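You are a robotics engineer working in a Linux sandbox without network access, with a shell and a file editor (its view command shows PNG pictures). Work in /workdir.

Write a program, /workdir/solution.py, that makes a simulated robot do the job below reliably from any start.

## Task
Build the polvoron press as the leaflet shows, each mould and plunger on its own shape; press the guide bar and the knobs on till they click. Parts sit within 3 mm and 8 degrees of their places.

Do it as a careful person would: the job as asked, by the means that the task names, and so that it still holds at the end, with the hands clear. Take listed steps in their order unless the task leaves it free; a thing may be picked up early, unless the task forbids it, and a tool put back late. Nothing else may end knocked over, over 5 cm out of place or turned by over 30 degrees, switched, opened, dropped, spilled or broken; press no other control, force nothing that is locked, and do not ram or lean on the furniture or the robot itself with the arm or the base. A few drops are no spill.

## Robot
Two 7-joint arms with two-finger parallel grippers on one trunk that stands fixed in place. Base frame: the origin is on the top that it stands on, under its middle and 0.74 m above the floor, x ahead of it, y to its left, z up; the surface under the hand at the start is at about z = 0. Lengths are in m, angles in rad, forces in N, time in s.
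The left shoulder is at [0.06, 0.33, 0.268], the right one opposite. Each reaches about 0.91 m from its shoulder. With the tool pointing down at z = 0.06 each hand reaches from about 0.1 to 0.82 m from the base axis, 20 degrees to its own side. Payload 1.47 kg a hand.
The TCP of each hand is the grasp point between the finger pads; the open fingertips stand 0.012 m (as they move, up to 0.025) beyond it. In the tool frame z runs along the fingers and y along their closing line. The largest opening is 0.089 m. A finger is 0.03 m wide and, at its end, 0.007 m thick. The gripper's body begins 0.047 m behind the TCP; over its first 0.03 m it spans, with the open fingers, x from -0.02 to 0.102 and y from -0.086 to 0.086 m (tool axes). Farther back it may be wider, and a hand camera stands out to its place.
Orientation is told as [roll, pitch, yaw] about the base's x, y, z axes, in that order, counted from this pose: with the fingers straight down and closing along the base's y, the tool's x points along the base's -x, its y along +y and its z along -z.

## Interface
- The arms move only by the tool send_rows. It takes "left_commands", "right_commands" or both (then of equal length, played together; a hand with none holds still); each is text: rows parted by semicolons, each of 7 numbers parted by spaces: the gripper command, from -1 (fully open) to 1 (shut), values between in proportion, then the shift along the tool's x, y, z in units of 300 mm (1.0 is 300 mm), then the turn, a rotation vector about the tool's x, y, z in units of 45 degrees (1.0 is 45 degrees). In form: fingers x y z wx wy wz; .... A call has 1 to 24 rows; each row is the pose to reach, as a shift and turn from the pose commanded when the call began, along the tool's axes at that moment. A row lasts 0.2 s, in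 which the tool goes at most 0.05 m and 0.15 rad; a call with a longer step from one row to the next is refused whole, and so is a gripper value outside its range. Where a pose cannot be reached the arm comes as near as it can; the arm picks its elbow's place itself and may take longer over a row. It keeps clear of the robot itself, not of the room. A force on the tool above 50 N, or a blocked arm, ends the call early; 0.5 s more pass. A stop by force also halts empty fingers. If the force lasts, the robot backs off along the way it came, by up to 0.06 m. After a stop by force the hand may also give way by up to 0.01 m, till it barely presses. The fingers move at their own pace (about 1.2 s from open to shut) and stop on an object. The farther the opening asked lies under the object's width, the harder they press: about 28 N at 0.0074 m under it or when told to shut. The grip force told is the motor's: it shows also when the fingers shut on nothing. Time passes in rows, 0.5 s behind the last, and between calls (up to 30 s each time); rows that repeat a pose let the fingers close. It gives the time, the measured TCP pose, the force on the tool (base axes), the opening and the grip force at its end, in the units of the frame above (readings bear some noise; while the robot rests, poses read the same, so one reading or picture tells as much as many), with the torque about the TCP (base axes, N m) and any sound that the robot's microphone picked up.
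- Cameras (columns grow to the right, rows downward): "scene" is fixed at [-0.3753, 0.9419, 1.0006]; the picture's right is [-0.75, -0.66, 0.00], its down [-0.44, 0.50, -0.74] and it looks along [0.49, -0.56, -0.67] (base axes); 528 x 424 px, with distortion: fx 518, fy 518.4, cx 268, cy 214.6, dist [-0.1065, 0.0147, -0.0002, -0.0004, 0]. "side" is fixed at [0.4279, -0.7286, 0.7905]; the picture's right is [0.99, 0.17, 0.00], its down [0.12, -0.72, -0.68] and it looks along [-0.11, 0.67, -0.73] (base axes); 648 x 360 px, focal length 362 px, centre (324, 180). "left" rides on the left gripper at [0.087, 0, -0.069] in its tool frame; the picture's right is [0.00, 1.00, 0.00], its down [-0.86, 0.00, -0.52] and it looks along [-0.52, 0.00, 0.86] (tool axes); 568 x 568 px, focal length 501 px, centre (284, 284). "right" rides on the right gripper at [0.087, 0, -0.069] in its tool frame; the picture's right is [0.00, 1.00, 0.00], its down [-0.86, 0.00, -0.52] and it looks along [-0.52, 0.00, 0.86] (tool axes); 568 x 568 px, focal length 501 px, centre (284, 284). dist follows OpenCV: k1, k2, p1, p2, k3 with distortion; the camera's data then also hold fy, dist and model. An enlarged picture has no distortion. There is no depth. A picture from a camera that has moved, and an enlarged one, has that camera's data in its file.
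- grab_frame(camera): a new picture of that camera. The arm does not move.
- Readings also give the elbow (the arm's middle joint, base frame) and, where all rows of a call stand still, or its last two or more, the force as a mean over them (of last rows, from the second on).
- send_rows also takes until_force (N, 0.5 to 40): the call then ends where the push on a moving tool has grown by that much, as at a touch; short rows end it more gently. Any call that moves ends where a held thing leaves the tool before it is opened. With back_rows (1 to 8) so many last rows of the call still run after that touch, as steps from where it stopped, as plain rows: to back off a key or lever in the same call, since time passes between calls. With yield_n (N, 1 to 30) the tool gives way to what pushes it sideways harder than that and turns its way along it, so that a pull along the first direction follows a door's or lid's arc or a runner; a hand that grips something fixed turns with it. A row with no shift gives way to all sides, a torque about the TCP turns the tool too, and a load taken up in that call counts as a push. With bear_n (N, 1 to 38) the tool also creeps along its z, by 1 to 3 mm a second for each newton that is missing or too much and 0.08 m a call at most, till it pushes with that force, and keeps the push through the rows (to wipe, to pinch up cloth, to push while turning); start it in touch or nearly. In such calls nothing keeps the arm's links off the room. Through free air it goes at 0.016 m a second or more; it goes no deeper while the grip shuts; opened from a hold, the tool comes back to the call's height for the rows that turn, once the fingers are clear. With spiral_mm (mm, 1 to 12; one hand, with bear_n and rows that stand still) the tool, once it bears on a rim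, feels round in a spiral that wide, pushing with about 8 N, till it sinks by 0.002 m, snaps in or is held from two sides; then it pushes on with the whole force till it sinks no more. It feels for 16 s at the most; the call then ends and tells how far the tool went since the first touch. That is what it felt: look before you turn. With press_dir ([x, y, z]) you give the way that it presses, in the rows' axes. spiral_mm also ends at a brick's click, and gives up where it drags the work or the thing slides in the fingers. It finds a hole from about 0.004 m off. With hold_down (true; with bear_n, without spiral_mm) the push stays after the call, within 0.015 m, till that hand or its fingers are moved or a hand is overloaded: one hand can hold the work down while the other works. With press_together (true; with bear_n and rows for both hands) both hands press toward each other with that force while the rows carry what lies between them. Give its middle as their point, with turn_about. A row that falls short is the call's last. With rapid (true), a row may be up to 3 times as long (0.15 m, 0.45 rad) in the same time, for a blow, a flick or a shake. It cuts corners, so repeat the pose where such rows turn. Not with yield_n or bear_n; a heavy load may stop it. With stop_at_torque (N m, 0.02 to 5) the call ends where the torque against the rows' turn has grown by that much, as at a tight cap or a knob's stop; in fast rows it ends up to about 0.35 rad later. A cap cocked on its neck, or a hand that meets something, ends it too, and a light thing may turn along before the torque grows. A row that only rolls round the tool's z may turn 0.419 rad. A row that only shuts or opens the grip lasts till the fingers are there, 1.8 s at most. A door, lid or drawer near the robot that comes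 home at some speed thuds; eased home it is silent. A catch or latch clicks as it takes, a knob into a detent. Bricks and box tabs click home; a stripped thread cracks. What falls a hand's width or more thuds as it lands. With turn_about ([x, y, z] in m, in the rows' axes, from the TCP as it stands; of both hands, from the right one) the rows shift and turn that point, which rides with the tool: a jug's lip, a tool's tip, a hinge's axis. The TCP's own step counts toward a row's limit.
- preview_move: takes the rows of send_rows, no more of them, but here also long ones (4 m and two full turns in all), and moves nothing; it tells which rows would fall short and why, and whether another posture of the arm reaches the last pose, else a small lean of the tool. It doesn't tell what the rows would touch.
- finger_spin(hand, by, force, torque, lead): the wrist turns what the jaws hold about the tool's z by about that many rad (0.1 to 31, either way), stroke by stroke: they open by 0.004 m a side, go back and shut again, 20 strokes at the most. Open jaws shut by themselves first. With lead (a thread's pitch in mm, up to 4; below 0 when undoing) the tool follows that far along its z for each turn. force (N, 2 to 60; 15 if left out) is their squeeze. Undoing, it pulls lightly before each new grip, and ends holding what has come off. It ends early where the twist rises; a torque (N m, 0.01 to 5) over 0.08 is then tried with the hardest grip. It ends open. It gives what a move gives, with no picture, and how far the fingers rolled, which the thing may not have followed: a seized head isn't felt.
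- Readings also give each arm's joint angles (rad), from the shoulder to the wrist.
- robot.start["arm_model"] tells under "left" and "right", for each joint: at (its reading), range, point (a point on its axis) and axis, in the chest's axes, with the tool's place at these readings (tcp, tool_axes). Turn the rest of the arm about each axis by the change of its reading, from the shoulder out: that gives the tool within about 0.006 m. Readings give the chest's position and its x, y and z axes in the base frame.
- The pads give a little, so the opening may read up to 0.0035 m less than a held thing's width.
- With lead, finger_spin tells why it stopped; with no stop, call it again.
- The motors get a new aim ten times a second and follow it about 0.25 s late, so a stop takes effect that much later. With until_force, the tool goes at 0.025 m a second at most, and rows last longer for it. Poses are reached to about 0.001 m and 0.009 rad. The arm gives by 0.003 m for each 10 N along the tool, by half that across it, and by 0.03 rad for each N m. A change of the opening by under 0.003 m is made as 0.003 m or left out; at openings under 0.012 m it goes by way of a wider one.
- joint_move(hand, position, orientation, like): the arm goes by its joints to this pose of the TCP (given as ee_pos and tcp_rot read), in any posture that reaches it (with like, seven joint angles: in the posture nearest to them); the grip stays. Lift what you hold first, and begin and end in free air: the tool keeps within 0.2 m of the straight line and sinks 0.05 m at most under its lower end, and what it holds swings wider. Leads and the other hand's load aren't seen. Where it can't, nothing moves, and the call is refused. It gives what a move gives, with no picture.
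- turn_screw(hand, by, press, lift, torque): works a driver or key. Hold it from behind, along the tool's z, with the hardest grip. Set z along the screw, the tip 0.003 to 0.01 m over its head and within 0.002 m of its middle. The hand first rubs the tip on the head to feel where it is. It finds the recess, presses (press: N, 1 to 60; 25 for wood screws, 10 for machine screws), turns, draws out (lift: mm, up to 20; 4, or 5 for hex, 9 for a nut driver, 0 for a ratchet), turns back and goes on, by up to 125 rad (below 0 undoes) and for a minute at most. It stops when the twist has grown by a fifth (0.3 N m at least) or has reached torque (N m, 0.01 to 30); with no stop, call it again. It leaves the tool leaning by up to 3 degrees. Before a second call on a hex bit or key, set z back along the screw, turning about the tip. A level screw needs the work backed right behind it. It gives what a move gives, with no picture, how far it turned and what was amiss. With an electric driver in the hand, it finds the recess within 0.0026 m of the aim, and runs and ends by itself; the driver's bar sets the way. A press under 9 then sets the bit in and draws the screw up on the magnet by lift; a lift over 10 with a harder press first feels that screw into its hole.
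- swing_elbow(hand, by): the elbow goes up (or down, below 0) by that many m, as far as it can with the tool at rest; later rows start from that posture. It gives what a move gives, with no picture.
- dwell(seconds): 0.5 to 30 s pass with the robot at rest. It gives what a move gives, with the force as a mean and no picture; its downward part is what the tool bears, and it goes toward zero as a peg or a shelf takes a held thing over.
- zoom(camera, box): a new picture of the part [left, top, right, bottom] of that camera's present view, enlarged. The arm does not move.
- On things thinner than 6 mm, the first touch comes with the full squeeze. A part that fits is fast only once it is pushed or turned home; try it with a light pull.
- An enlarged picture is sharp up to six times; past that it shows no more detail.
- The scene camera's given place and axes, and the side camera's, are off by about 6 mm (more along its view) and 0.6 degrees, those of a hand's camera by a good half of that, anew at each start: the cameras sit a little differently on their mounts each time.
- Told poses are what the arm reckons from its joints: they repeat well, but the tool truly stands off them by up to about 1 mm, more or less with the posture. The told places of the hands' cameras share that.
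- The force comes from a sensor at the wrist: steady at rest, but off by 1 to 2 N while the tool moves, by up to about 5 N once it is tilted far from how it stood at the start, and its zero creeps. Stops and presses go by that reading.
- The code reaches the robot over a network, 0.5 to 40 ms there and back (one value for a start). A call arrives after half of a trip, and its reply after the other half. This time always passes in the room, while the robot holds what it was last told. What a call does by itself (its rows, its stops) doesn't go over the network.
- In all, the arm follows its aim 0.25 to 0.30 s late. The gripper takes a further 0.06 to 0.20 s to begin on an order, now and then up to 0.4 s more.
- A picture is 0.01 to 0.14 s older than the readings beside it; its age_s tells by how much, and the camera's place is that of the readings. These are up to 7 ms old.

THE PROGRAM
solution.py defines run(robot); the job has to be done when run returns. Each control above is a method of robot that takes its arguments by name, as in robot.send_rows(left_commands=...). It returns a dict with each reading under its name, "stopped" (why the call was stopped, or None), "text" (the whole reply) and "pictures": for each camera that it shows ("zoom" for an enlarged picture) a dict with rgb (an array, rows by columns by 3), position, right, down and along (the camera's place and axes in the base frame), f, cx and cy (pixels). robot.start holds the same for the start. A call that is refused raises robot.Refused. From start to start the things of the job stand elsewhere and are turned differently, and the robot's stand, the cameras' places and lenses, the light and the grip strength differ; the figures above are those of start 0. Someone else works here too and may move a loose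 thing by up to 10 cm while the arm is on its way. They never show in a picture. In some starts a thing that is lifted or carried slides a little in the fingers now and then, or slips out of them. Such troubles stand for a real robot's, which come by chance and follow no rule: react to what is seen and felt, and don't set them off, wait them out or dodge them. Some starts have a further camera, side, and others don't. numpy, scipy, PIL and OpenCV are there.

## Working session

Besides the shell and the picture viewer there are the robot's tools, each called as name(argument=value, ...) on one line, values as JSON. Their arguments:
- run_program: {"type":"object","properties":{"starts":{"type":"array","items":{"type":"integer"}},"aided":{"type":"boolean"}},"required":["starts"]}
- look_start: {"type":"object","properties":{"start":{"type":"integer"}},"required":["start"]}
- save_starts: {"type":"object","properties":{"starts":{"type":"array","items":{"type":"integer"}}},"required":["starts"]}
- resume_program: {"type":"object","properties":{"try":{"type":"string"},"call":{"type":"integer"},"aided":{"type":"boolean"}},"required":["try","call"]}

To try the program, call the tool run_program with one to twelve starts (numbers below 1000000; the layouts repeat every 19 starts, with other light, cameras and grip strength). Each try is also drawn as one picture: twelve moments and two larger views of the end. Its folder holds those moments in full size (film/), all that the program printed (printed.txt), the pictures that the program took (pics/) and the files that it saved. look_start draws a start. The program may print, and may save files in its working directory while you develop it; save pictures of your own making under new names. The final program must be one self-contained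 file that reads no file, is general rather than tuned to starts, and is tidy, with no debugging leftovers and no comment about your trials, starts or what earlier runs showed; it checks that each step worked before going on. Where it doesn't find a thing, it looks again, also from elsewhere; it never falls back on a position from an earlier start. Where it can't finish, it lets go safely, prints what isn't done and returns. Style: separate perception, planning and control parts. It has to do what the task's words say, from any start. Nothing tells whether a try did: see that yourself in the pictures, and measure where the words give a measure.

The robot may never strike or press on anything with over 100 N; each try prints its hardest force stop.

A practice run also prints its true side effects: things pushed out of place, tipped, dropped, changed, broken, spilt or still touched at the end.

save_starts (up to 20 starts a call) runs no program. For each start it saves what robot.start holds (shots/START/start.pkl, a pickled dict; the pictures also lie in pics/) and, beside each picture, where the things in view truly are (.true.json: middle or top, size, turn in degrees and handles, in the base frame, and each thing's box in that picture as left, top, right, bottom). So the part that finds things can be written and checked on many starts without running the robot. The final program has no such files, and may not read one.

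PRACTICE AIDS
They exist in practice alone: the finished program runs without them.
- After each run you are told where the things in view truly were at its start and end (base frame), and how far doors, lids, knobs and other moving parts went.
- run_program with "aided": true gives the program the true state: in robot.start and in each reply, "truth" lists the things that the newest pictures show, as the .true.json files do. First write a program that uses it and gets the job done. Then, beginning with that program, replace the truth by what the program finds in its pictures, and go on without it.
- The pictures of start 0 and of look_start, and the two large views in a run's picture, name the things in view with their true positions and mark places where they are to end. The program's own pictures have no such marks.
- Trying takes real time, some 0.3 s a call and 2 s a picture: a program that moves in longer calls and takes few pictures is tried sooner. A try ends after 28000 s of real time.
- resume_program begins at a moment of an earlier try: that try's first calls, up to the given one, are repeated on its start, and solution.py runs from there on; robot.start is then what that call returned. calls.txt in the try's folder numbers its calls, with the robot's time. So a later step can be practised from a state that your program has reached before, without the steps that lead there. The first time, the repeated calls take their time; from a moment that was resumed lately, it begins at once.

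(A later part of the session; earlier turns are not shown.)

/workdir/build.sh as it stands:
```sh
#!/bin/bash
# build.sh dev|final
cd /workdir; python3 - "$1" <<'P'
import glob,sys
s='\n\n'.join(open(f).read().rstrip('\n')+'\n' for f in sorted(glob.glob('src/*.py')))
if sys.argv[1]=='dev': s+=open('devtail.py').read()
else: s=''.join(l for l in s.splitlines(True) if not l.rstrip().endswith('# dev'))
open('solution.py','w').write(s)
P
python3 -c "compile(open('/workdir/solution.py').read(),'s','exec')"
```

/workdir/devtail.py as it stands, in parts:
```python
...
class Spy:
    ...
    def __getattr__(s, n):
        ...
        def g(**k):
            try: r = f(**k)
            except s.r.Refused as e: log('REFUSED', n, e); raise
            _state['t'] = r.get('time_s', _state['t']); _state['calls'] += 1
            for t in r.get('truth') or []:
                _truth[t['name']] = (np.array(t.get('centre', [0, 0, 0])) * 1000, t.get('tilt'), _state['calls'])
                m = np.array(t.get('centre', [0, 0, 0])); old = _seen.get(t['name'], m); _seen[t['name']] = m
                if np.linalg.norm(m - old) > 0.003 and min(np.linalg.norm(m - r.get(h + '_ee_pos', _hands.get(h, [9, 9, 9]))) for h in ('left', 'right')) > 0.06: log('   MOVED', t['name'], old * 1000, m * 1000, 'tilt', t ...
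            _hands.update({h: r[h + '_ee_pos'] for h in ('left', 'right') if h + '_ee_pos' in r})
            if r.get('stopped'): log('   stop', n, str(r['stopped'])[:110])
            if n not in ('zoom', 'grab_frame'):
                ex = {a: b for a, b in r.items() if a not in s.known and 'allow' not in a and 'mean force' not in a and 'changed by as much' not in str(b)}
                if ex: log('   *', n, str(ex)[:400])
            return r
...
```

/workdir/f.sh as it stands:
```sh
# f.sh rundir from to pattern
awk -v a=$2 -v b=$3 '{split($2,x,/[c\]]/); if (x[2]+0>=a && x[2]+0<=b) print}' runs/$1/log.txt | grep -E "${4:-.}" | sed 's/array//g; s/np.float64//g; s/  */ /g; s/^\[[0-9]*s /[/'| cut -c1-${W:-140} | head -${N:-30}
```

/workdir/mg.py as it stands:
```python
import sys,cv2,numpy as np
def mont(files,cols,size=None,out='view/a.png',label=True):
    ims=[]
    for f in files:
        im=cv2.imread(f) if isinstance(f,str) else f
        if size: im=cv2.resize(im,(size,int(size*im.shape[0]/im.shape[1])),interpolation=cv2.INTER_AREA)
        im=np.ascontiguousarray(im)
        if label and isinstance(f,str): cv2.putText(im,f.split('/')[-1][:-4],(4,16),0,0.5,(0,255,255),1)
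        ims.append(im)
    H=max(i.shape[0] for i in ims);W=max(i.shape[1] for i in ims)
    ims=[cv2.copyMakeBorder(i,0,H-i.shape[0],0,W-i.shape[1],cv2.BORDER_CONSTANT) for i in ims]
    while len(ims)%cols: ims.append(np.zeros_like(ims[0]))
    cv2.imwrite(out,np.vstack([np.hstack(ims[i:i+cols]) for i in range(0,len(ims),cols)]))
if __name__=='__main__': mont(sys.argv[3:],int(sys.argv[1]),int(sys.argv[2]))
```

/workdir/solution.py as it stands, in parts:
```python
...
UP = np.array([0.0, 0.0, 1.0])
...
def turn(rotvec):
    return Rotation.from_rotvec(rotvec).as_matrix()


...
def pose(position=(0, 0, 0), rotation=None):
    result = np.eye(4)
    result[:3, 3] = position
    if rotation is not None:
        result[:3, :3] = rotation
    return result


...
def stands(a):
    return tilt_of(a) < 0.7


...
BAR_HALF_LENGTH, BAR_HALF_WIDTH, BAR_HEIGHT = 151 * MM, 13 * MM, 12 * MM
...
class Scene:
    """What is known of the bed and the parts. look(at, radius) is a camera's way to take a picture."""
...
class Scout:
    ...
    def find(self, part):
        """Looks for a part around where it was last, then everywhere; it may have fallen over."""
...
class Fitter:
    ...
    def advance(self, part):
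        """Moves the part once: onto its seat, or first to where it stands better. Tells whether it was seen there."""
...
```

run_program(starts=[48,49,55,74,77,92], aided=true)

```text
start 48: the program ran to its end; ended at 768 s after 622 calls; force stops 0; side effects: none; picture: runs/018_start48/film.png
truly, at the start (base frame, m): press bed middle [0.328, -0.226, 0.055], turned 176.0 degrees; round mould middle [0.43, 0.009, 0.016], turned -122.0 degrees; round plunger middle [0.302, -0.493, 0.043], turned 170.0 degrees; square mould middle [0.297, 0.09, 0.016], turned 147.0 degrees; square plunger middle [0.352, -0.429, 0.043], turned 122.0 degrees; oval mould middle [0.225, 0.111, 0.016], turned 128.0 degrees; oval plunger middle [0.212, -0.464, 0.043], turned -133.0 degrees; triangular mould middle [0.407, 0.119, 0.016], turned -119.0 degrees; triangular plunger middle [0.418, -0.466, 0.043], turned 46.0 degrees; six-sided mould middle [0.353, 0.014, 0.016], turned -25.0 degrees; six-sided plunger middle [0.485, -0.346, 0.039], turned -76.0 degrees; red knob middle [0.411, 0.188, 0.014], turned -90.0 degrees; blue knob middle [0.085, 0.197, 0.01], turned 80.0 degrees; yellow knob middle [0.467, 0.188, 0.014], turned -90.0 degrees; green knob middle [0.299, 0.188, 0.014], turned -90.0 degrees; purple knob middle [0.355, 0.188, 0.014], turned -90.0 degrees
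truly, at the end (base frame, m): press bed middle [0.328, -0.227, 0.055], turned 176.0 degrees; round mould middle [0.432, -0.234, 0.032], turned -157.0 degrees; round plunger middle [0.432, -0.234, 0.064], turned -135.0 degrees; square mould middle [0.381, -0.231, 0.032], turned 86.0 degrees; square plunger middle [0.381, -0.231, 0.064], turned 177.0 degrees; oval mould middle [0.329, -0.227, 0.032], turned 176.0 degrees; oval plunger middle [0.329, -0.228, 0.064], turned -4.0 degrees; triangular mould middle [0.281, -0.221, 0.032], turned -64.0 degrees; triangular plunger middle [0.274, -0.221, 0.064], turned 56.0 degrees; six-sided mould middle [0.225, -0.219, 0.032], turned -64.0 degrees; six-sided plunger middle [0.225, -0.219, 0.064], turned -124.0 degrees; red knob middle [0.432, -0.234, 0.103], turned -125.0 degrees; blue knob middle [0.381, -0.231, 0.103], turned 172.0 degrees; yellow knob middle [0.329, -0.228, 0.103], turned -140.0 degrees; green knob middle [0.277, -0.223, 0.103], turned -124.0 degrees; purple knob middle [0.225, -0.219, 0.103], turned 160.0 degrees
The square mould: it is not where it was.
The press is built.

start 49: the program ran to its end; ended at 680 s after 557 calls; force stops 0; side effects: none; picture: runs/018_start49/film.png
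truly, at the start (base frame, m): press bed middle [0.339, -0.202, 0.055], turned 54.0 degrees; round mould middle [0.485, 0.024, 0.016], turned -45.0 degrees; round plunger middle [0.265, -0.535, 0.043], turned 110.0 degrees; square mould middle [0.229, 0.117, 0.016], turned 15.0 degrees; square plunger middle [0.414, -0.421, 0.043], turned 151.0 degrees; oval mould middle [0.44, 0.112, 0.016], turned 53.0 degrees; oval plunger middle [0.168, -0.477, 0.039], turned -94.0 degrees; triangular mould middle [0.365, 0.001, 0.016], turned 110.0 degrees; triangular plunger middle [0.357, -0.522, 0.043], turned -1.0 degrees; six-sided mould middle [0.339, 0.091, 0.016], turned 118.0 degrees; six-sided plunger middle [0.313, -0.465, 0.043], turned 160.0 degrees; red knob middle [0.411, 0.188, 0.014], turned -90.0 degrees; blue knob middle [0.122, 0.212, 0.01], turned 120.0 degrees; yellow knob middle [0.467, 0.188, 0.014], turned -90.0 degrees; green knob middle [0.299, 0.188, 0.014], turned -90.0 degrees; purple knob middle [0.355, 0.188, 0.014], turned -90.0 degrees
truly, at the end (base frame, m): press bed middle [0.34, -0.202, 0.055], turned 54.0 degrees; round mould middle [0.279, -0.286, 0.032], turned -80.0 degrees; round plunger middle [0.279, -0.286, 0.064], turned 165.0 degrees; square mould middle [0.31, -0.244, 0.032], turned -36.0 degrees; square plunger middle [0.31, -0.244, 0.064], turned 145.0 degrees; oval mould middle [0.34, -0.202, 0.032], turned 54.0 degrees; oval plunger middle [0.34, -0.203, 0.064], turned 55.0 degrees; triangular mould middle [0.367, -0.157, 0.032], turned 54.0 degrees; triangular plunger middle [0.367, -0.157, 0.064], turned 54.0 degrees; six-sided mould middle [0.401, -0.117, 0.032], turned 114.0 degrees; six-sided plunger middle [0.401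, -0.117, 0.064], turned -126.0 degrees; red knob middle [0.279, -0.286, 0.103], turned -147.0 degrees; blue knob middle [0.31, -0.244, 0.103], turned -170.0 degrees; yellow knob middle [0.34, -0.203, 0.103], turned -140.0 degrees; green knob middle [0.371, -0.16, 0.103], turned -125.0 degrees; purple knob middle [0.401, -0.117, 0.103], turned -110.0 degrees
The press is built.

start 55: the program ran to its end; ended at 727 s after 614 calls; force stops 0; side effects: none; picture: runs/018_start55/film.png
truly, at the start (base frame, m): press bed middle [0.366, -0.109, 0.055], turned -91.0 degrees; round mould middle [0.461, 0.228, 0.016], turned 78.0 degrees; round plunger middle [0.306, -0.402, 0.043], turned -130.0 degrees; square mould middle [0.233, 0.23, 0.016], turned 164.0 degrees; square plunger middle [0.304, -0.325, 0.043], turned -93.0 degrees; oval mould middle [0.473, 0.046, 0.012], turned -115.0 degrees; oval plunger middle [0.222, -0.362, 0.043], turned -49.0 degrees; triangular mould middle [0.243, 0.141, 0.016], turned -97.0 degrees; triangular plunger middle [0.259, -0.241, 0.039], turned 103.0 degrees; six-sided mould middle [0.49, 0.115, 0.016], turned -171.0 degrees; six-sided plunger middle [0.39, -0.397, 0.043], turned -159.0 degrees; red knob middle [0.411, 0.288, 0.014], turned -90.0 degrees; blue knob middle [0.056, 0.215, 0.01], turned -101.0 degrees; yellow knob middle [0.467, 0.288, 0.014], turned -90.0 degrees; green knob middle [0.299, 0.288, 0.014], turned -90.0 degrees; purple knob middle [0.355, 0.288, 0.014], turned -90.0 degrees
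truly, at the end (base frame, m): press bed middle [0.366, -0.109, 0.055], turned -91.0 degrees; round mould middle [0.367, -0.005, 0.032], turned 46.0 degrees; round plunger middle [0.367, -0.005, 0.064], turned -69.0 degrees; square mould middle [0.366, -0.057, 0.032], turned 89.0 degrees; square plunger middle [0.366, -0.057, 0.064], turned -91.0 degrees; oval mould middle [0.366, -0.109, 0.032], turned -90.0 degrees; oval plunger middle [0.366, -0.108, 0.064], turned 90.0 degrees; triangular mould middle [0.369, -0.161, 0.032], turned -91.0 degrees; triangular plunger middle [0.364, -0.164, 0.064], turned 149.0 degrees; six-sided mould middle [0.365, -0.213, 0.032], turned 149.0 degrees; six-sided plunger middle [0.365, -0.213, 0.064], turned -151.0 degrees; red knob middle [0.367, -0.005, 0.103], turned -135.0 degrees; blue knob middle [0.366, -0.057, 0.103], turned -72.0 degrees; yellow knob middle [0.366, -0.108, 0.103], turned -135.0 degrees; green knob middle [0.366, -0.161, 0.103], turned -136.0 degrees; purple knob middle [0.365, -0.213, 0.103], turned -150.0 degrees
The press is built.

start 74: the program ran to its end; ended at 834 s after 768 calls; force stops 1, the hardest at 51 N; side effects: none; picture: runs/018_start74/film.png
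truly, at the start (base frame, m): press bed middle [0.366, -0.109, 0.055], turned -91.0 degrees; round mould middle [0.461, 0.228, 0.016], turned 78.0 degrees; round plunger middle [0.306, -0.402, 0.043], turned -130.0 degrees; square mould middle [0.233, 0.23, 0.016], turned 164.0 degrees; square plunger middle [0.304, -0.325, 0.043], turned -93.0 degrees; oval mould middle [0.473, 0.046, 0.012], turned -115.0 degrees; oval plunger middle [0.222, -0.362, 0.043], turned -49.0 degrees; triangular mould middle [0.243, 0.141, 0.016], turned -97.0 degrees; triangular plunger middle [0.259, -0.241, 0.039], turned 103.0 degrees; six-sided mould middle [0.49, 0.115, 0.016], turned -171.0 degrees; six-sided plunger middle [0.39, -0.397, 0.043], turned -159.0 degrees; red knob middle [0.411, 0.288, 0.014], turned -90.0 degrees; blue knob middle [0.056, 0.215, 0.01], turned -101.0 degrees; yellow knob middle [0.467, 0.288, 0.014], turned -90.0 degrees; green knob middle [0.299, 0.288, 0.014], turned -90.0 degrees; purple knob middle [0.355, 0.288, 0.014], turned -90.0 degrees
truly, at the end (base frame, m): press bed middle [0.361, -0.139, 0.055], turned -90.0 degrees; round mould middle [0.362, -0.035, 0.032], turned 46.0 degrees; round plunger middle [0.362, -0.035, 0.064], turned -70.0 degrees; square mould middle [0.362, -0.087, 0.032], turned 90.0 degrees; square plunger middle [0.362, -0.087, 0.064], turned -90.0 degrees; oval mould middle [0.361, -0.138, 0.032], turned -91.0 degrees; oval plunger middle [0.36, -0.139, 0.082], turned -103.0 degrees; triangular mould middle [0.366, -0.19, 0.032], turned -90.0 degrees; triangular plunger middle [0.36, -0.194, 0.064], turned 150.0 degrees; six-sided mould middle [0.362, -0.243, 0.032], turned 150.0 degrees; six-sided plunger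 middle [0.362, -0.243, 0.064], turned -150.0 degrees; red knob middle [0.411, 0.288, 0.014], turned -90.0 degrees; blue knob middle [0.056, 0.215, 0.01], turned -101.0 degrees; yellow knob middle [0.467, 0.288, 0.014], turned -90.0 degrees; green knob middle [0.299, 0.288, 0.014], turned -90.0 degrees; purple knob middle [0.355, 0.288, 0.014], turned -90.0 degrees
The guide bar: the hand did not get to it.
The guide bar: it is not on its seat.
Not fitted: guide bar, yellow knob, purple knob, red knob, green knob, blue knob.

start 77: the program ran to its end; ended at 863 s after 669 calls; force stops 0; side effects: none; picture: runs/018_start77/film.png
truly, at the start (base frame, m): press bed middle [0.348, -0.128, 0.055], turned -9.0 degrees; round mould middle [0.491, 0.143, 0.016], turned 74.0 degrees; round plunger middle [0.493, -0.455, 0.043], turned -31.0 degrees; square mould middle [0.228, 0.071, 0.016], turned 168.0 degrees; square plunger middle [0.471, -0.339, 0.043], turned -27.0 degrees; oval mould middle [0.376, 0.01, 0.012], turned -105.0 degrees; oval plunger middle [0.234, -0.493, 0.043], turned 53.0 degrees; triangular mould middle [0.242, -0.007, 0.012], turned -44.0 degrees; triangular plunger middle [0.338, -0.475, 0.043], turned 78.0 degrees; six-sided mould middle [0.31, 0.067, 0.016], turned 88.0 degrees; six-sided plunger middle [0.212, -0.295, 0.039], turned -68.0 degrees; red knob middle [0.411, 0.238, 0.014], turned -90.0 degrees; blue knob middle [0.256, 0.213, 0.014], turned -147.0 degrees; yellow knob middle [0.467, 0.238, 0.014], turned -90.0 degrees; green knob middle [0.299, 0.238, 0.014], turned -90.0 degrees; purple knob middle [0.355, 0.238, 0.014], turned -90.0 degrees
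truly, at the end (base frame, m): press bed middle [0.348, -0.128, 0.055], turned -9.0 degrees; round mould middle [0.246, -0.112, 0.032], turned 126.0 degrees; round plunger middle [0.246, -0.112, 0.064], turned 86.0 degrees; square mould middle [0.297, -0.12, 0.032], turned 171.0 degrees; square plunger middle [0.298, -0.12, 0.064], turned -8.0 degrees; oval mould middle [0.349, -0.128, 0.032], turned 171.0 degrees; oval plunger middle [0.349, -0.128, 0.064], turned 171.0 degrees; triangular mould middle [0.4, -0.132, 0.032], turned -9.0 degrees; triangular plunger middle [0.396, -0.138, 0.064], turned 111.0 degrees; six-sided mould middle [0.451, -0.144, 0.032], turned 51.0 degrees; six-sided plunger middle [0.451, -0.144, 0.064], turned 52.0 degrees; red knob middle [0.246, -0.112, 0.103], turned -144.0 degrees; blue knob middle [0.298, -0.12, 0.103], turned -178.0 degrees; yellow knob middle [0.349, -0.128, 0.103], turned -144.0 degrees; green knob middle [0.4, -0.136, 0.103], turned -128.0 degrees; purple knob middle [0.451, -0.144, 0.103], turned -129.0 degrees
The oval plunger: it slipped out of the fingers.
The round plunger: it slipped out of the fingers.
The triangular plunger: it slipped out of the fingers.
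The press is built.

start 92: the program ran to its end; ended at 710 s after 584 calls; force stops 0; side effects: none; picture: runs/018_start92/film.png
truly, at the start (base frame, m): press bed middle [0.298, -0.114, 0.055], turned 149.0 degrees; round mould middle [0.439, 0.043, 0.012], turned 2.0 degrees; round plunger middle [0.223, -0.271, 0.039], turned -10.0 degrees; square mould middle [0.361, 0.118, 0.016], turned 160.0 degrees; square plunger middle [0.495, -0.258, 0.039], turned -14.0 degrees; oval mould middle [0.428, 0.166, 0.016], turned -179.0 degrees; oval plunger middle [0.245, -0.386, 0.043], turned 83.0 degrees; triangular mould middle [0.25, 0.223, 0.016], turned -102.0 degrees; triangular plunger middle [0.461, -0.428, 0.043], turned -107.0 degrees; six-sided mould middle [0.329, 0.225, 0.016], turned -66.0 degrees; six-sided plunger middle [0.356, -0.323, 0.043], turned 102.0 degrees; red knob middle [0.411, 0.288, 0.014], turned -90.0 degrees; blue knob middle [0.114, 0.22, 0.01], turned -34.0 degrees; yellow knob middle [0.467, 0.288, 0.014], turned -90.0 degrees; green knob middle [0.299, 0.288, 0.014], turned -90.0 degrees; purple knob middle [0.355, 0.288, 0.014], turned -90.0 degrees
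truly, at the end (base frame, m): press bed middle [0.298, -0.114, 0.055], turned 149.0 degrees; round mould middle [0.388, -0.168, 0.032], turned -30.0 degrees; round plunger middle [0.388, -0.167, 0.064], turned 96.0 degrees; square mould middle [0.343, -0.141, 0.032], turned 60.0 degrees; square plunger middle [0.343, -0.142, 0.064], turned 60.0 degrees; oval mould middle [0.299, -0.114, 0.032], turned 148.0 degrees; oval plunger middle [0.299, -0.114, 0.064], turned 149.0 degrees; triangular mould middle [0.258, -0.088, 0.032], turned -91.0 degrees; triangular plunger middle [0.258, -0.088, 0.064], turned -91.0 degrees; six-sided mould middle [0.209, -0.061, 0.032], turned -91.0 degrees; six-sided plunger middle [0.21, -0.061, 0.064], turned 149.0 degrees; red knob middle [0.388, -0.167, 0.103], turned -135.0 degrees; blue knob middle [0.343, -0.142, 0.103], turned -39.0 degrees; yellow knob middle [0.299, -0.114, 0.103], turned -151.0 degrees; green knob middle [0.254, -0.088, 0.103], turned -151.0 degrees; purple knob middle [0.21, -0.061, 0.103], turned -151.0 degrees
The press is built.
```

```bash
cd /workdir; grep -nE "plan guide" runs/018_start74/log.txt | head -3 | cut -c1-60; C=$(grep -E "fitted square plunger" runs/018_start74/log.txt | sed 's/.* c\([0-9]*\)\].*/\1/'); N=62 W=190 ./f.sh 018_start74 $C 640 | grep -v "as was asked"
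```

```text
166:[433s c381] plan guide bar right 3.13 (441.2 -561.6 26.1
168:[441s c387] plan guide bar right 3.11 (440.0 -561.1 16.7
170:[444s c393] plan guide bar right 3.15 (431.3 -561.3 16.3
[c372] seated 0.98 46 (0.1 -0.5 -0.1 y0.1 t0.2)
[c372] fitted square plunger True
[c378] strip [(0.27, 0.61, '(443.0 -560.7 2.8 y-0.2 t2.2)'), (0.59, 0.96, '(442.3 -561.8 27.5 y-0.7 t90.1)')]
[c381] bar 0.95 (441.2 -561.6 26.1 y-0.0 t90.3)
[c381] plan guide bar right 3.13 (441.2 -561.6 26.1 y-0.0 t90.3) 180.0 90.0 pitch [0. 0.] (231.9 -108.2 10.6 y-90.2 t54.5)
[c387] confirm 0.93 (440.0 -561.1 16.7 y-0.0 t90.9)
[c387] plan guide bar right 3.11 (440.0 -561.1 16.7 y-0.0 t90.9) 180.0 90.0 pitch [0. 0.] (231.9 -108.2 10.6 y-90.2 t54.5)
[c393] confirm 0.9 (431.3 -561.3 16.3 y-0.1 t91.2)
[c393] plan guide bar right 3.15 (431.3 -561.3 16.3 y-0.1 t91.2) 180.0 90.0 pitch [0. 0.] (231.9 -108.2 10.6 y-90.2 t54.5)
[c399] confirm 0.93 (424.9 -561.1 16.4 y0.0 t91.4)
[c399] SETBACK guide bar the hand did not get to it
[c404] strip [(0.26, 0.55, '(426.6 -562.3 -2.3 y179.7 t2.7)'), (0.56, 0.95, '(430.5 -573.7 30.2 y179.7 t90.2)')]
[c407] bar 0.92 (426.5 -573.8 27.9 y179.5 t90.4)
[c407] plan guide bar right 2.57 (426.5 -573.8 27.9 y179.5 t90.4) 180.0 -90.0 pitch [0. 0.] (231.9 -108.2 10.6 y-90.2 t54.5)
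[c413] confirm 0.9 (423.8 -573.1 16.6 y179.6 t89.1)
[c413] plan guide bar right 2.6 (423.8 -573.1 16.6 y179.6 t89.1) -0.0 90.0 pitch [-0. 0.] (231.9 -108.2 10.6 y-90.2 t54.5)
[c419] confirm 0.95 (422.7 -573.7 16.1 y179.9 t87.9)
[c424] confirm 1.0 (424.3 -573.0 14.3 y179.7 t85.5)
[c426] down [0. 0. 0.] [ 0. 0. -2.46] [ 0.2 -0.1 0. ]
[c428] grip 0.012 0.012 28.1 [ 0. -0.2 0.6]
[c432] held 1.0 17 (-0.0 0.1 -0.0 y-0.4 t0.4)
[c435] set down (231.7 -108.4 11.1 y-90.2 t54.3) [-0.5 -0.2 1.1]
[c446] bar 1.0 (238.2 -95.1 0.3 y90.2 t1.3)
[c446] plan guide bar right 1.06 (238.2 -95.1 0.3 y90.2 t1.3) -90.0 -90.0 pitch [0. 0.] (367.1 -108.7 69.6 y89.8 t0.0)
[c452] confirm 1.0 (238.3 -94.5 0.5 y90.2 t0.4)
[c457] confirm 1.0 (238.4 -95.0 0.5 y90.1 t0.2)
[c459] down [0. 0. 5.15] [-0.52 0.01 -1.74] [ 0.1 -0.5 1.3]
[c461] grip 0.026 0.026 27.8 [-0.5 -0.6 1.1]
[c465] held 1.0 86 (-0.5 0.2 -0.2 y0.3 t0.1)
[c466] bed 1.0 45 (366.2 -108.2 -0.2 y-90.4 t0.0)
[c470] held 0.99 85 (0.0 -0.0 0.0 y0.0 t0.1)
[c471] bed 0.93 91 (366.2 -108.2 0.3 y-90.3 t0.0)
[c471] line (0.1 0.0 45.3 y0.2 t0.2)
[c474] insert -1.0 [-0.1 -0.7 -0.5]
[c475] press 14 -0.1 [-4. -3.5 13.1] False
[c476] press 22 -0.1 [-7.7 -5.9 20.4] False
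[c477] press 30 -0.1 [-7.7 -5.8 27.8] False
[c478] stop send_rows stopped in row 4 (right hand): the force on the tool passed its limit at 51 N (the readings are from after the
[c478] * send_rows {'stops so far': '1, the hardest at 51 N', 'stopped in row 4 (right hand)': 'the force on the tool passed its limit at 51 N (the readings are from after the stop); the com
[c478] press 38 -3.2 [-0.3 -1. 0.6] False
[c479] * send_rows {'stops so far': '1, the hardest at 51 N'}
[c480] * send_rows {'stops so far': '1, the hardest at 51 N'}
[c481] * send_rows {'stops so far': '1, the hardest at 51 N'}
[c482] * send_rows {'stops so far': '1, the hardest at 51 N'}
[c483] * send_rows {'stops so far': '1, the hardest at 51 N'}
[c484] * send_rows {'stops so far': '1, the hardest at 51 N'}
[c485] * send_rows {'stops so far': '1, the hardest at 51 N'}
[c485] press 14 0.0 [-4.4 -4.2 15.3] False
[c486] * send_rows {'stops so far': '1, the hardest at 51 N'}
[c486] press 22 0.0 [-5.5 -4.8 20.9] False
[c487] * send_rows {'stops so far': '1, the hardest at 51 N'}
[c487] press 30 -0.1 [-8.5 -7.2 31.2] False
[c488] * send_rows {'stops so far': '1, the hardest at 51 N'}
[c488] press 38 -0.1 [-8.7 -7.4 38.3] False
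[c489] * send_rows {'stops so far': '1, the hardest at 51 N'}
[c490] * send_rows {'stops so far': '1, the hardest at 51 N'}
[c491] * send_rows {'stops so far': '1, the hardest at 51 N'}
```

```bash
cd /workdir && sed -i "s/and 'changed by as much' not in str(b)}/and 'changed by as much' not in str(b) and 'so far' not in a}/" devtail.py; C=$(grep -E "fitted square plunger" runs/018_start55/log.txt | sed 's/.* c\([0-9]*\)\].*/\1/'); N=30 W=150 ./f.sh 018_start55 $C 520 "confirm|set down|bar|press|heard|insert|line" | head -19; echo; N=30 W=170 ./f.sh 018_start74 492 600 "press|heard|seated|SETB|MOVED|stop |strip|bar"| grep -v "as was asked" | head -16; grep -h "press " runs/01[5-8]*/log.txt | awk '{print $4, $NF}' | sort | uniq -c
```

```text
[c381] bar 0.91 (425.8 -562.8 29.5 y-0.1 t90.6)
[c381] plan guide bar right 2.84 (425.8 -562.8 29.5 y-0.1 t90.6) 180.0 90.0 pitch [0. 0.] (231.7 -108.6 10.6 y-90.3 t54.5)
[c387] confirm 0.86 (416.6 -561.6 18.5 y0.1 t91.2)
[c387] plan guide bar right 2.88 (416.6 -561.6 18.5 y0.1 t91.2) 180.0 90.0 pitch [0. 0.] (231.7 -108.6 10.6 y-90.3 t54.5)
[c393] confirm 0.83 (411.8 -561.6 18.6 y-0.0 t91.1)
[c398] confirm 0.98 (411.0 -561.7 15.9 y0.1 t91.3)
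[c409] set down (230.0 -108.6 11.8 y-90.0 t54.4) [-0.2 -0.2 -1.3]
[c420] bar 1.0 (236.4 -134.4 0.1 y89.7 t0.7)
[c420] plan guide bar right 1.44 (236.4 -134.4 0.1 y89.7 t0.7) -90.0 -90.0 pitch [-0. 0.] (366.8 -109.3 68.6 y89.7 t0.0)
[c426] confirm 1.0 (235.6 -134.4 0.4 y89.7 t0.2)
[c431] confirm 1.0 (235.6 -134.5 0.5 y89.8 t0.3)
[c445] line (-0.1 0.0 45.7 y-0.0 t0.2)
[c448] insert 0.2 [-0.9 -0.8 0.1]
[c449] press 14 -0.1 [-3.3 -4. 12.7] False
[c450] press 22 -0.2 [-6.2 -4.5 21.5] False
[c451] press 30 -0.4 [-8.5 -5.9 29.9] False
[c452] * send_rows {'heard': 'snap'}
[c452] press 38 -2.1 [-9.7 -6.3 35.7] True
[c455] fitted guide bar True

[c493] press 14 0.0 [-2.8 -1.8 12.4] False
[c494] press 22 -0.1 [-6.1 -3.8 23. ] False
[c495] press 30 -0.1 [-8.3 -4.7 31.3] False
[c496] press 38 -0.1 [-10. -4.9 37.2] False
[c501] seated 0.88 104 (-0.1 0.7 -0.3 y-0.0 t0.6)
[c501] fitted guide bar False
[c501] plan guide bar right 1.54 (365.5 -108.3 68.6 y89.6 t0.6) -90.0 -90.0 pitch [0.01 0. ] (366.2 -108.2 68.9 y89.7 t0.0)
[c531] press 14 -0.1 [-5.6 -4.2 12.3] False
[c532] press 22 -0.2 [-7.9 -5.4 20.8] False
[c533] press 30 -0.3 [-8. -5.2 27.6] False
[c534] press 38 -6.9 [-9.7 -6.3 36.3] False
[c539] MOVED press bed [ 365. -109. 55.] [366. -97. 55.] tilt 0
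[c539] MOVED round mould [366. -5. 32.] [367. 7. 32.] tilt 0
[c539] MOVED round plunger [366. -6. 64.] [367. 6. 64.] tilt 0
[c539] MOVED square mould [366. -57. 32.] [367. -46. 32.] tilt 0
[c539] MOVED square plunger [366. -56. 64.] [367. -46. 64.] tilt 0
     70 14 False
     18 14 True
     41 22 False
     29 22 True
     15 30 False
     26 30 True
      6 38 False
      3 38 True
     46 dwell 1}
     42 joint_move 1}
      3 press 0
     64 send_rows 1}
      1 send_rows one'}
```

```bash
cd /workdir && for r in runs/01[78]_start*; do echo -n "${r#runs/} "; awk '/plan guide|plan .* knob/{k=($4=="guide")?"B":"k"} /press [0-9]+ .*True/{printf "%s%s ",k,$4}' $r/log.txt; echo; done | awk 'NF>1' | paste - - ; ls runs/018_start74/pics | sed -n 1,3p; ls runs/018_start74/pics | grep -E "^(45[4-7]|47[0-1])"; ls runs/018_start55/pics | grep -E "^(42[89]|43[01])"
```

```text
017_start45 B30 k14 k22 k22 k30 k30 	017_start46 B22 k30 k30 k14 k22 k14 
017_start48 B30 k22 k22 k22 k30 	017_start50 B30 k30 k22 k30 k22 k22 
017_start76 B22 k30 k30 k30 k22 k14 	017_start80 B22 k22 k14 k14 k14 k14 
017_start81 B22 k14 k30 k22 k30 k22 	017_start85 B22 k30 k22 k14 k22 k22 
018_start48 B30 k14 k14 k22 k22 k30 	018_start49 B38 k14 k22 k22 k22 k22 
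018_start55 B38 k14 k22 k22 k30 k14 	018_start77 B30 k30 k38 k14 k30 k30 
018_start92 B30 k30 k14 k30 k14 	
000_left.json
000_left.png
000_right.json
454_zoom.json
454_zoom.png
428_zoom.json
428_zoom.png
429_zoom.json
429_zoom.png
```

```bash
cd /workdir && ls runs/018_start74/pics | awk -F_ '$1>=440 && $1<=472' | grep png | tr '\n' ' '; echo; ls runs/018_start55/pics | awk -F_ '$1>=414 && $1<=446' | grep png | tr '\n' ' '; python3 mg.py 3 500 runs/018_start74/pics/44[3-5]_zoom.png runs/018_start55/pics/41[7-9]_zoom.png
```

```text
440_zoom.png 444_right.png 445_right.png 446_zoom.png 447_zoom.png 448_zoom.png 452_zoom.png 453_zoom.png 454_zoom.png 458_zoom.png 459_zoom.png 460_zoom.png 464_zoom.png 465_zoom.png 466_zoom.png 
419_right.png 420_right.png 421_zoom.png 422_zoom.png 423_zoom.png 427_zoom.png 428_zoom.png 429_zoom.png 433_zoom.png 434_zoom.png 435_zoom.png 438_zoom.png 439_zoom.png 440_zoom.png [ WARN:0@0.007] global loadsave.cpp:275 findDecoder imread_('runs/018_start74/pics/44[3-5]_zoom.png'): can't open/read file: check file path/integrity
Traceback (most recent call last):
  File "/workdir/mg.py", line 14, in <module>
    if __name__=='__main__': mont(sys.argv[3:],int(sys.argv[1]),int(sys.argv[2]))
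                             ~~~~^^^^^^^^^^^^^^^^^^^^^^^^^^^^^^^^^^^^^^^^^^^^^^^^
  File "/workdir/mg.py", line 6, in mont
    if size: im=cv2.resize(im,(size,int(size*im.shape[0]/im.shape[1])),interpolation=cv2.INTER_AREA)
                                             ^^^^^^^^
AttributeError: 'NoneType' object has no attribute 'shape'
```

View /workdir/view/a.png

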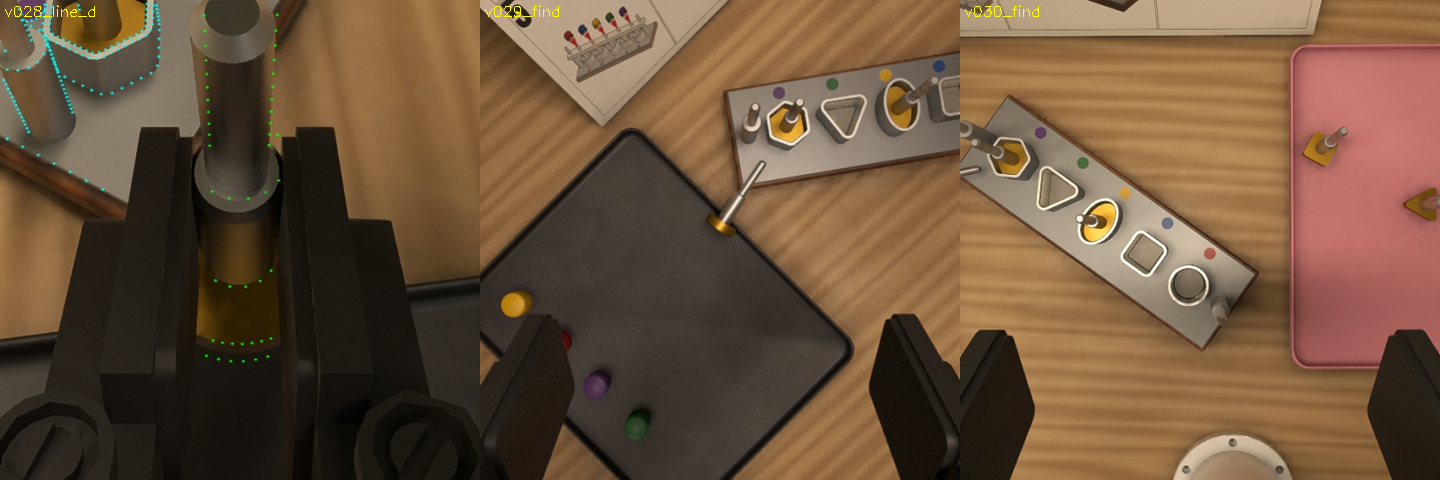

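```bash
cd /workdir && python3 mg.py 3 500 runs/018_start74/pics/44[6-8]_zoom.png runs/018_start55/pics/42[1-3]_zoom.png
```

```text
(no output)
```

View /workdir/view/a.png

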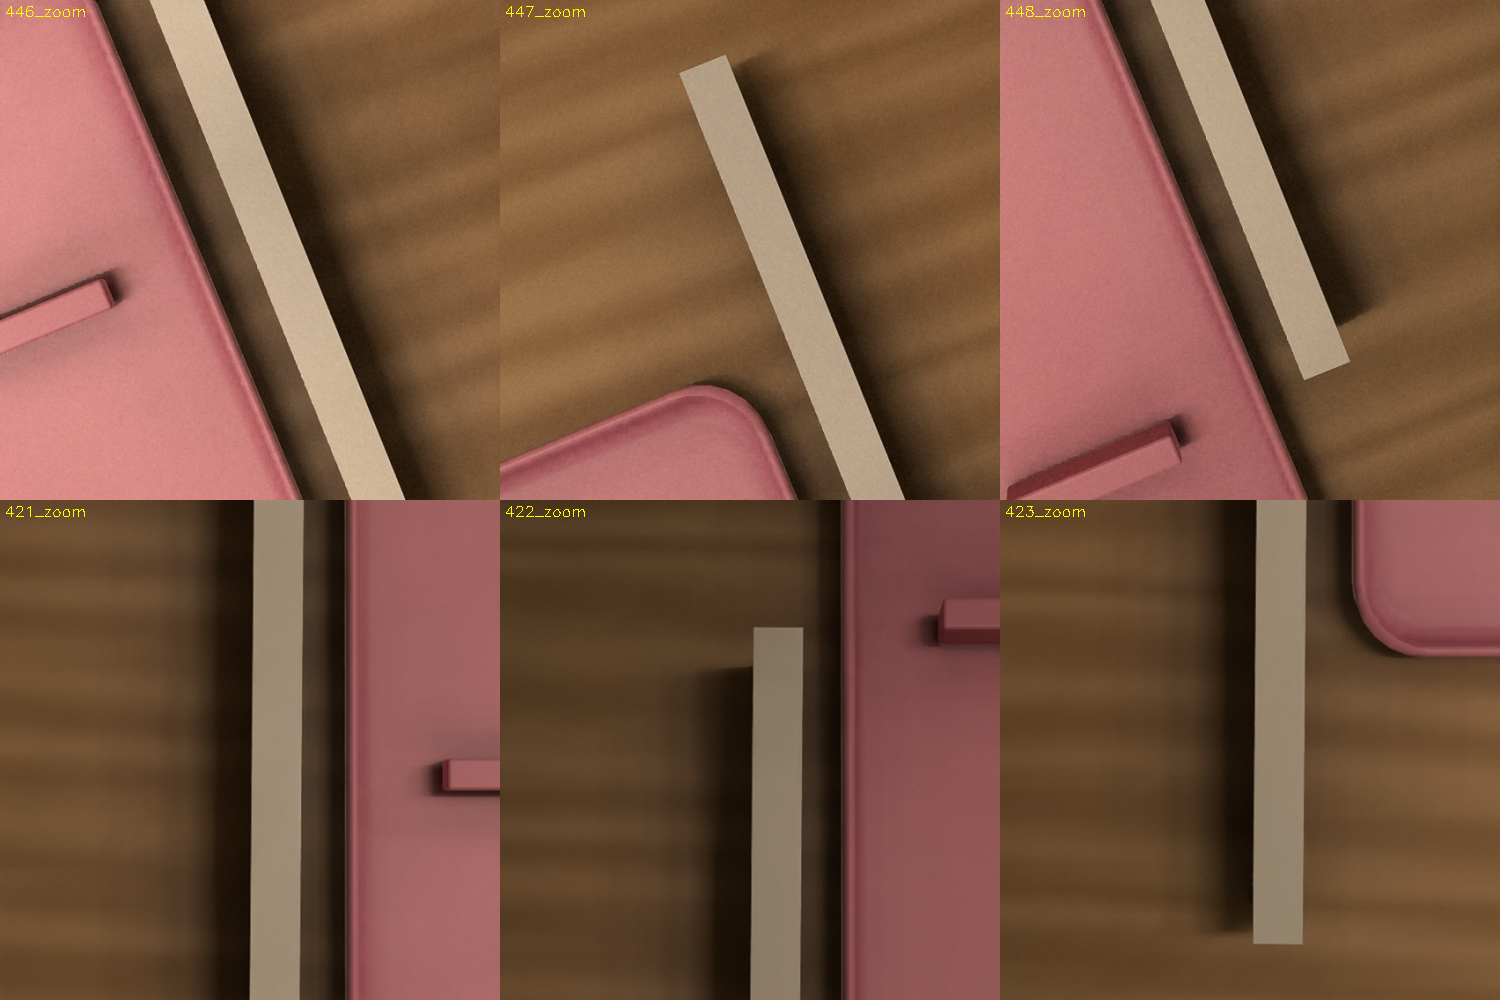

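```bash
cd /workdir && for r in 74 55; do ls runs/018_start$r | grep -E "_(bar|line|find).png" | awk '/bar/{f=1} f' | head -20 | sed 's/.png//' | tr '\n' ' '; echo; done; ls runs/018_start74/pics | awk -F_ '$1>=490 && $1<=525' | grep png | tr '\n' ' ';  ls runs/018_start55/pics | awk -F_ '$1>=455 && $1<=495' | grep png | tr '\n' ' '
```

```text
v001_bar v002_line v003_line v005_line v006_line v008_line v009_line v011_line v012_line v014_line v015_line v017_line v018_line v020_line v021_line v023_line v024_line v026_line v027_line v029_line 
v001_bar v002_line v003_line v005_line v006_line v008_line v009_line v011_line v012_line v014_line v015_line v017_line v018_line v020_line v021_line v023_line v024_line v026_line v027_line v029_line 
493_zoom.png 494_zoom.png 495_zoom.png 498_zoom.png 499_zoom.png 500_zoom.png 509_zoom.png 510_right.png 514_zoom.png 515_right.png 460_right.png 461_right.png 462_zoom.png 463_zoom.png 464_zoom.png 468_zoom.png 469_zoom.png 470_zoom.png 473_zoom.png 474_zoom.png 475_zoom.png 483_zoom.png 484_right.png 489_zoom.png 490_right.png 
```

```bash
cd /workdir && python3 mg.py 3 500 runs/018_start74/pics/{498,499,500}_zoom.png runs/018_start55/pics/{473,474,475}_zoom.png
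```

```text
(no output)
```

View /workdir/view/a.png

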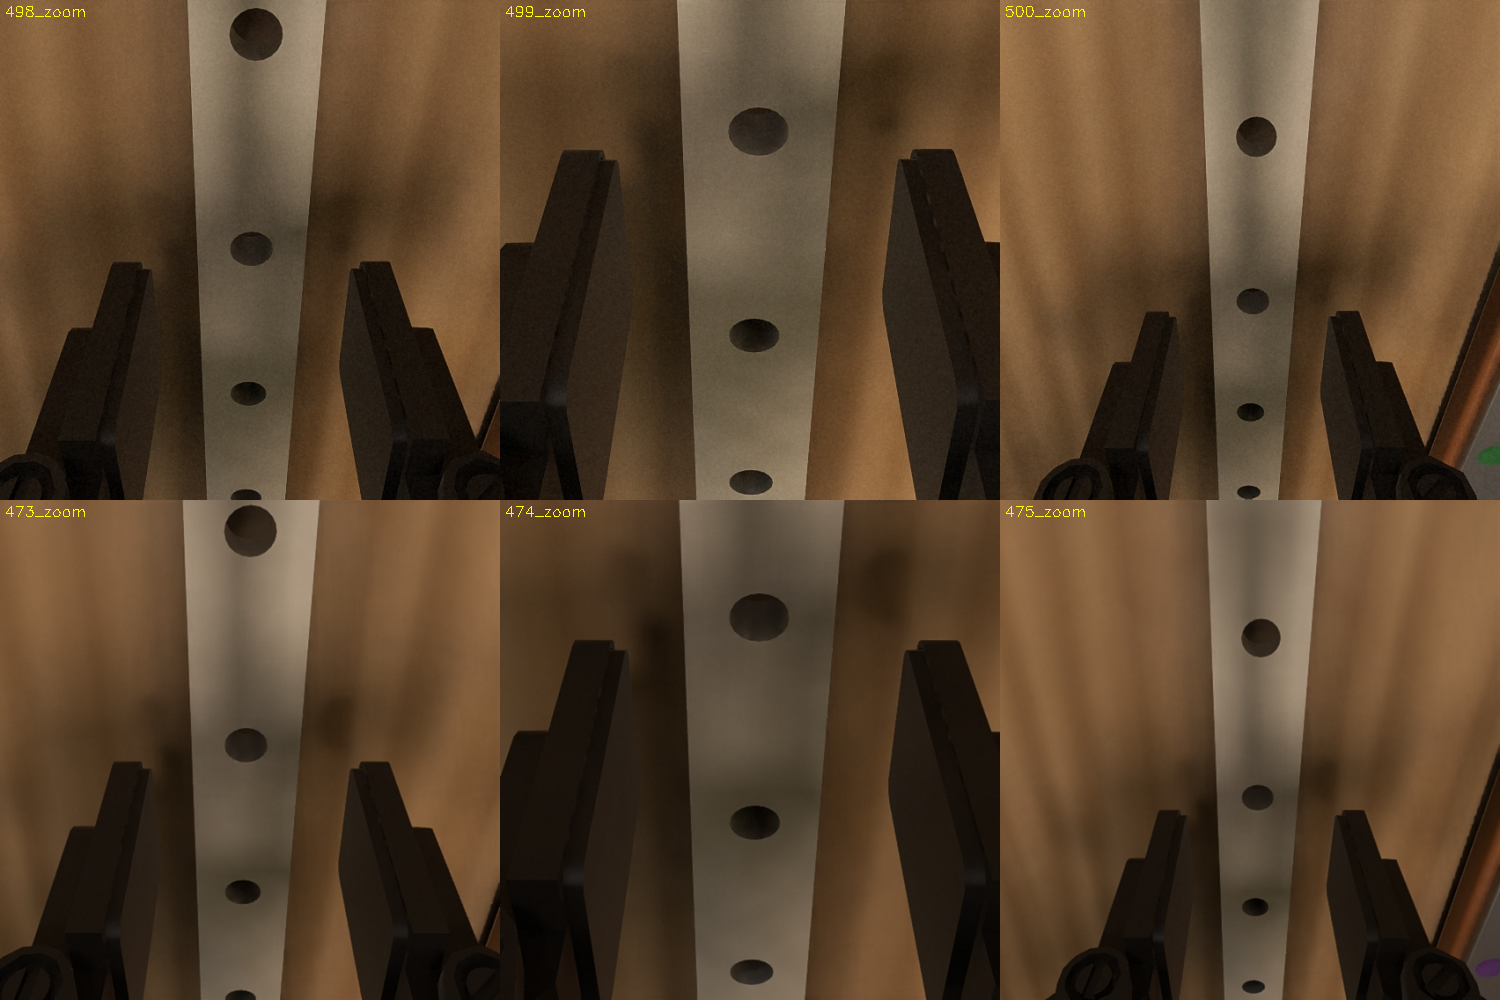

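```bash
cd /workdir && cat > exp_bar.py <<'E'

SIGN = -1
_seek = Scene._seek_bar
def _forced(self, view, look, bar):
    _seek(self, view, look, bar)
    if bar.pose is not None and not stands(bar.pose) and bar.pose[1, 2] * SIGN < 0:
        bar.pose = bar.pose @ pose(UP * BAR_HEIGHT, turn([np.pi, 0, 0]))
Scene._seek_bar = _forced
def experiment(scene, arms, scout, fitter):
    bar = scene.parts[10]
    for _ in range(4):
        if not scout.find(bar): break
        try:
            if fitter.advance(bar): break
        except Setback as e: print(e)
    print('clicked', bar.fitted)
    scene.parts[:] = []
E
./build.sh dev; cat exp_bar.py >> solution.py
```

```text
(no output)
```

run_program(starts=[74], aided=true)

```text
start 74: the program ran to its end; ended at 103 s after 117 calls; force stops 0; side effects: none; picture: runs/019_start74/film.png
truly, at the start (base frame, m): press bed middle [0.366, -0.109, 0.055], turned -91.0 degrees; round mould middle [0.461, 0.228, 0.016], turned 78.0 degrees; round plunger middle [0.306, -0.402, 0.043], turned -130.0 degrees; square mould middle [0.233, 0.23, 0.016], turned 164.0 degrees; square plunger middle [0.304, -0.325, 0.043], turned -93.0 degrees; oval mould middle [0.473, 0.046, 0.012], turned -115.0 degrees; oval plunger middle [0.222, -0.362, 0.043], turned -49.0 degrees; triangular mould middle [0.243, 0.141, 0.016], turned -97.0 degrees; triangular plunger middle [0.259, -0.241, 0.039], turned 103.0 degrees; six-sided mould middle [0.49, 0.115, 0.016], turned -171.0 degrees; six-sided plunger middle [0.39, -0.397, 0.043], turned -159.0 degrees; red knob middle [0.411, 0.288, 0.014], turned -90.0 degrees; blue knob middle [0.056, 0.215, 0.01], turned -101.0 degrees; yellow knob middle [0.467,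 0.288, 0.014], turned -90.0 degrees; green knob middle [0.299, 0.288, 0.014], turned -90.0 degrees; purple knob middle [0.355, 0.288, 0.014], turned -90.0 degrees
truly, at the end (base frame, m): press bed middle [0.366, -0.109, 0.055], turned -91.0 degrees; round mould middle [0.461, 0.228, 0.016], turned 78.0 degrees; round plunger middle [0.306, -0.402, 0.043], turned -130.0 degrees; square mould middle [0.233, 0.23, 0.016], turned 164.0 degrees; square plunger middle [0.304, -0.325, 0.043], turned -93.0 degrees; oval mould middle [0.473, 0.046, 0.012], turned -115.0 degrees; oval plunger middle [0.222, -0.362, 0.043], turned -49.0 degrees; triangular mould middle [0.243, 0.141, 0.016], turned -97.0 degrees; triangular plunger middle [0.259, -0.241, 0.039], turned 103.0 degrees; six-sided mould middle [0.49, 0.115, 0.016], turned -171.0 degrees; six-sided plunger middle [0.39, -0.397, 0.043], turned -159.0 degrees; red knob middle [0.411, 0.288, 0.014], turned -90.0 degrees; blue knob middle [0.056, 0.215, 0.01], turned -101.0 degrees; yellow knob middle [0.467, 0.288, 0.014], turned -90.0 degrees; green knob middle [0.299, 0.288, 0.014], turned -90.0 degrees; purple knob middle [0.355, 0.288, 0.014], turned -90.0 degrees
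there is no way to take it
there is no way to take it
there is no way to take it
there is no way to take it
clicked False
The press is built.
```

```bash
cd /workdir && N=40 W=210 ./f.sh 018_start74 503 560 | grep -vE "so far': '1, the hardest at 51 N'\}$|MOVED (round|square|six|tria|oval m)" | cut -c1-170; grep -E "^ ?(53[4-9]|54[0-2])\b" runs/018_start74/calls.txt | cut -c1-200; python3 mg.py 3 500 runs/018_start74/film/0[89]*.png runs/018_start74/film/11*.png
```

```text
[c508] confirm 1.0 (365.5 -108.2 68.7 y89.6 t0.3)
[c513] confirm 1.0 (365.6 -108.3 68.5 y89.6 t0.6)
[c515] down [0. 0. 0.] [ 0. 0. -3.24] [ 0. -0.3 0.2]
[c517] grip 0.026 0.026 28.1 [ 2. -0.1 0.4]
[c521] held 1.0 74 (-0.6 0.2 -0.4 y0.3 t1.2)
[c522] bed 0.93 9 (365.9 -108.2 0.0 y-90.4 t0.0)
[c526] held 1.0 74 (0.0 -0.0 0.0 y0.0 t0.0)
[c527] bed 0.91 88 (365.3 -108.4 0.5 y-90.3 t0.0)
[c527] line (0.4 -0.9 45.3 y-0.1 t0.1)
[c529] stop send_rows stopped in row 13 (right hand): the force on the tool changed by as much as was asked; the commanded pose now 
[c530] insert -1.3 [-0.1 -0.4 -0.3]
[c531] press 14 -0.1 [-5.6 -4.2 12.3] False
[c532] press 22 -0.2 [-7.9 -5.4 20.8] False
[c533] press 30 -0.3 [-8. -5.2 27.6] False
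[c534] press 38 -6.9 [-9.7 -6.3 36.3] False
534 605.6 s send_rows
535 606.4 s send_rows
536 607.7 s send_rows
537 608.5 s send_rows
538 610.0 s send_rows
539 610.8 s send_rows
540 611.8 s send_rows
541 613.6 s send_rows
542 615.4 s send_rows
```

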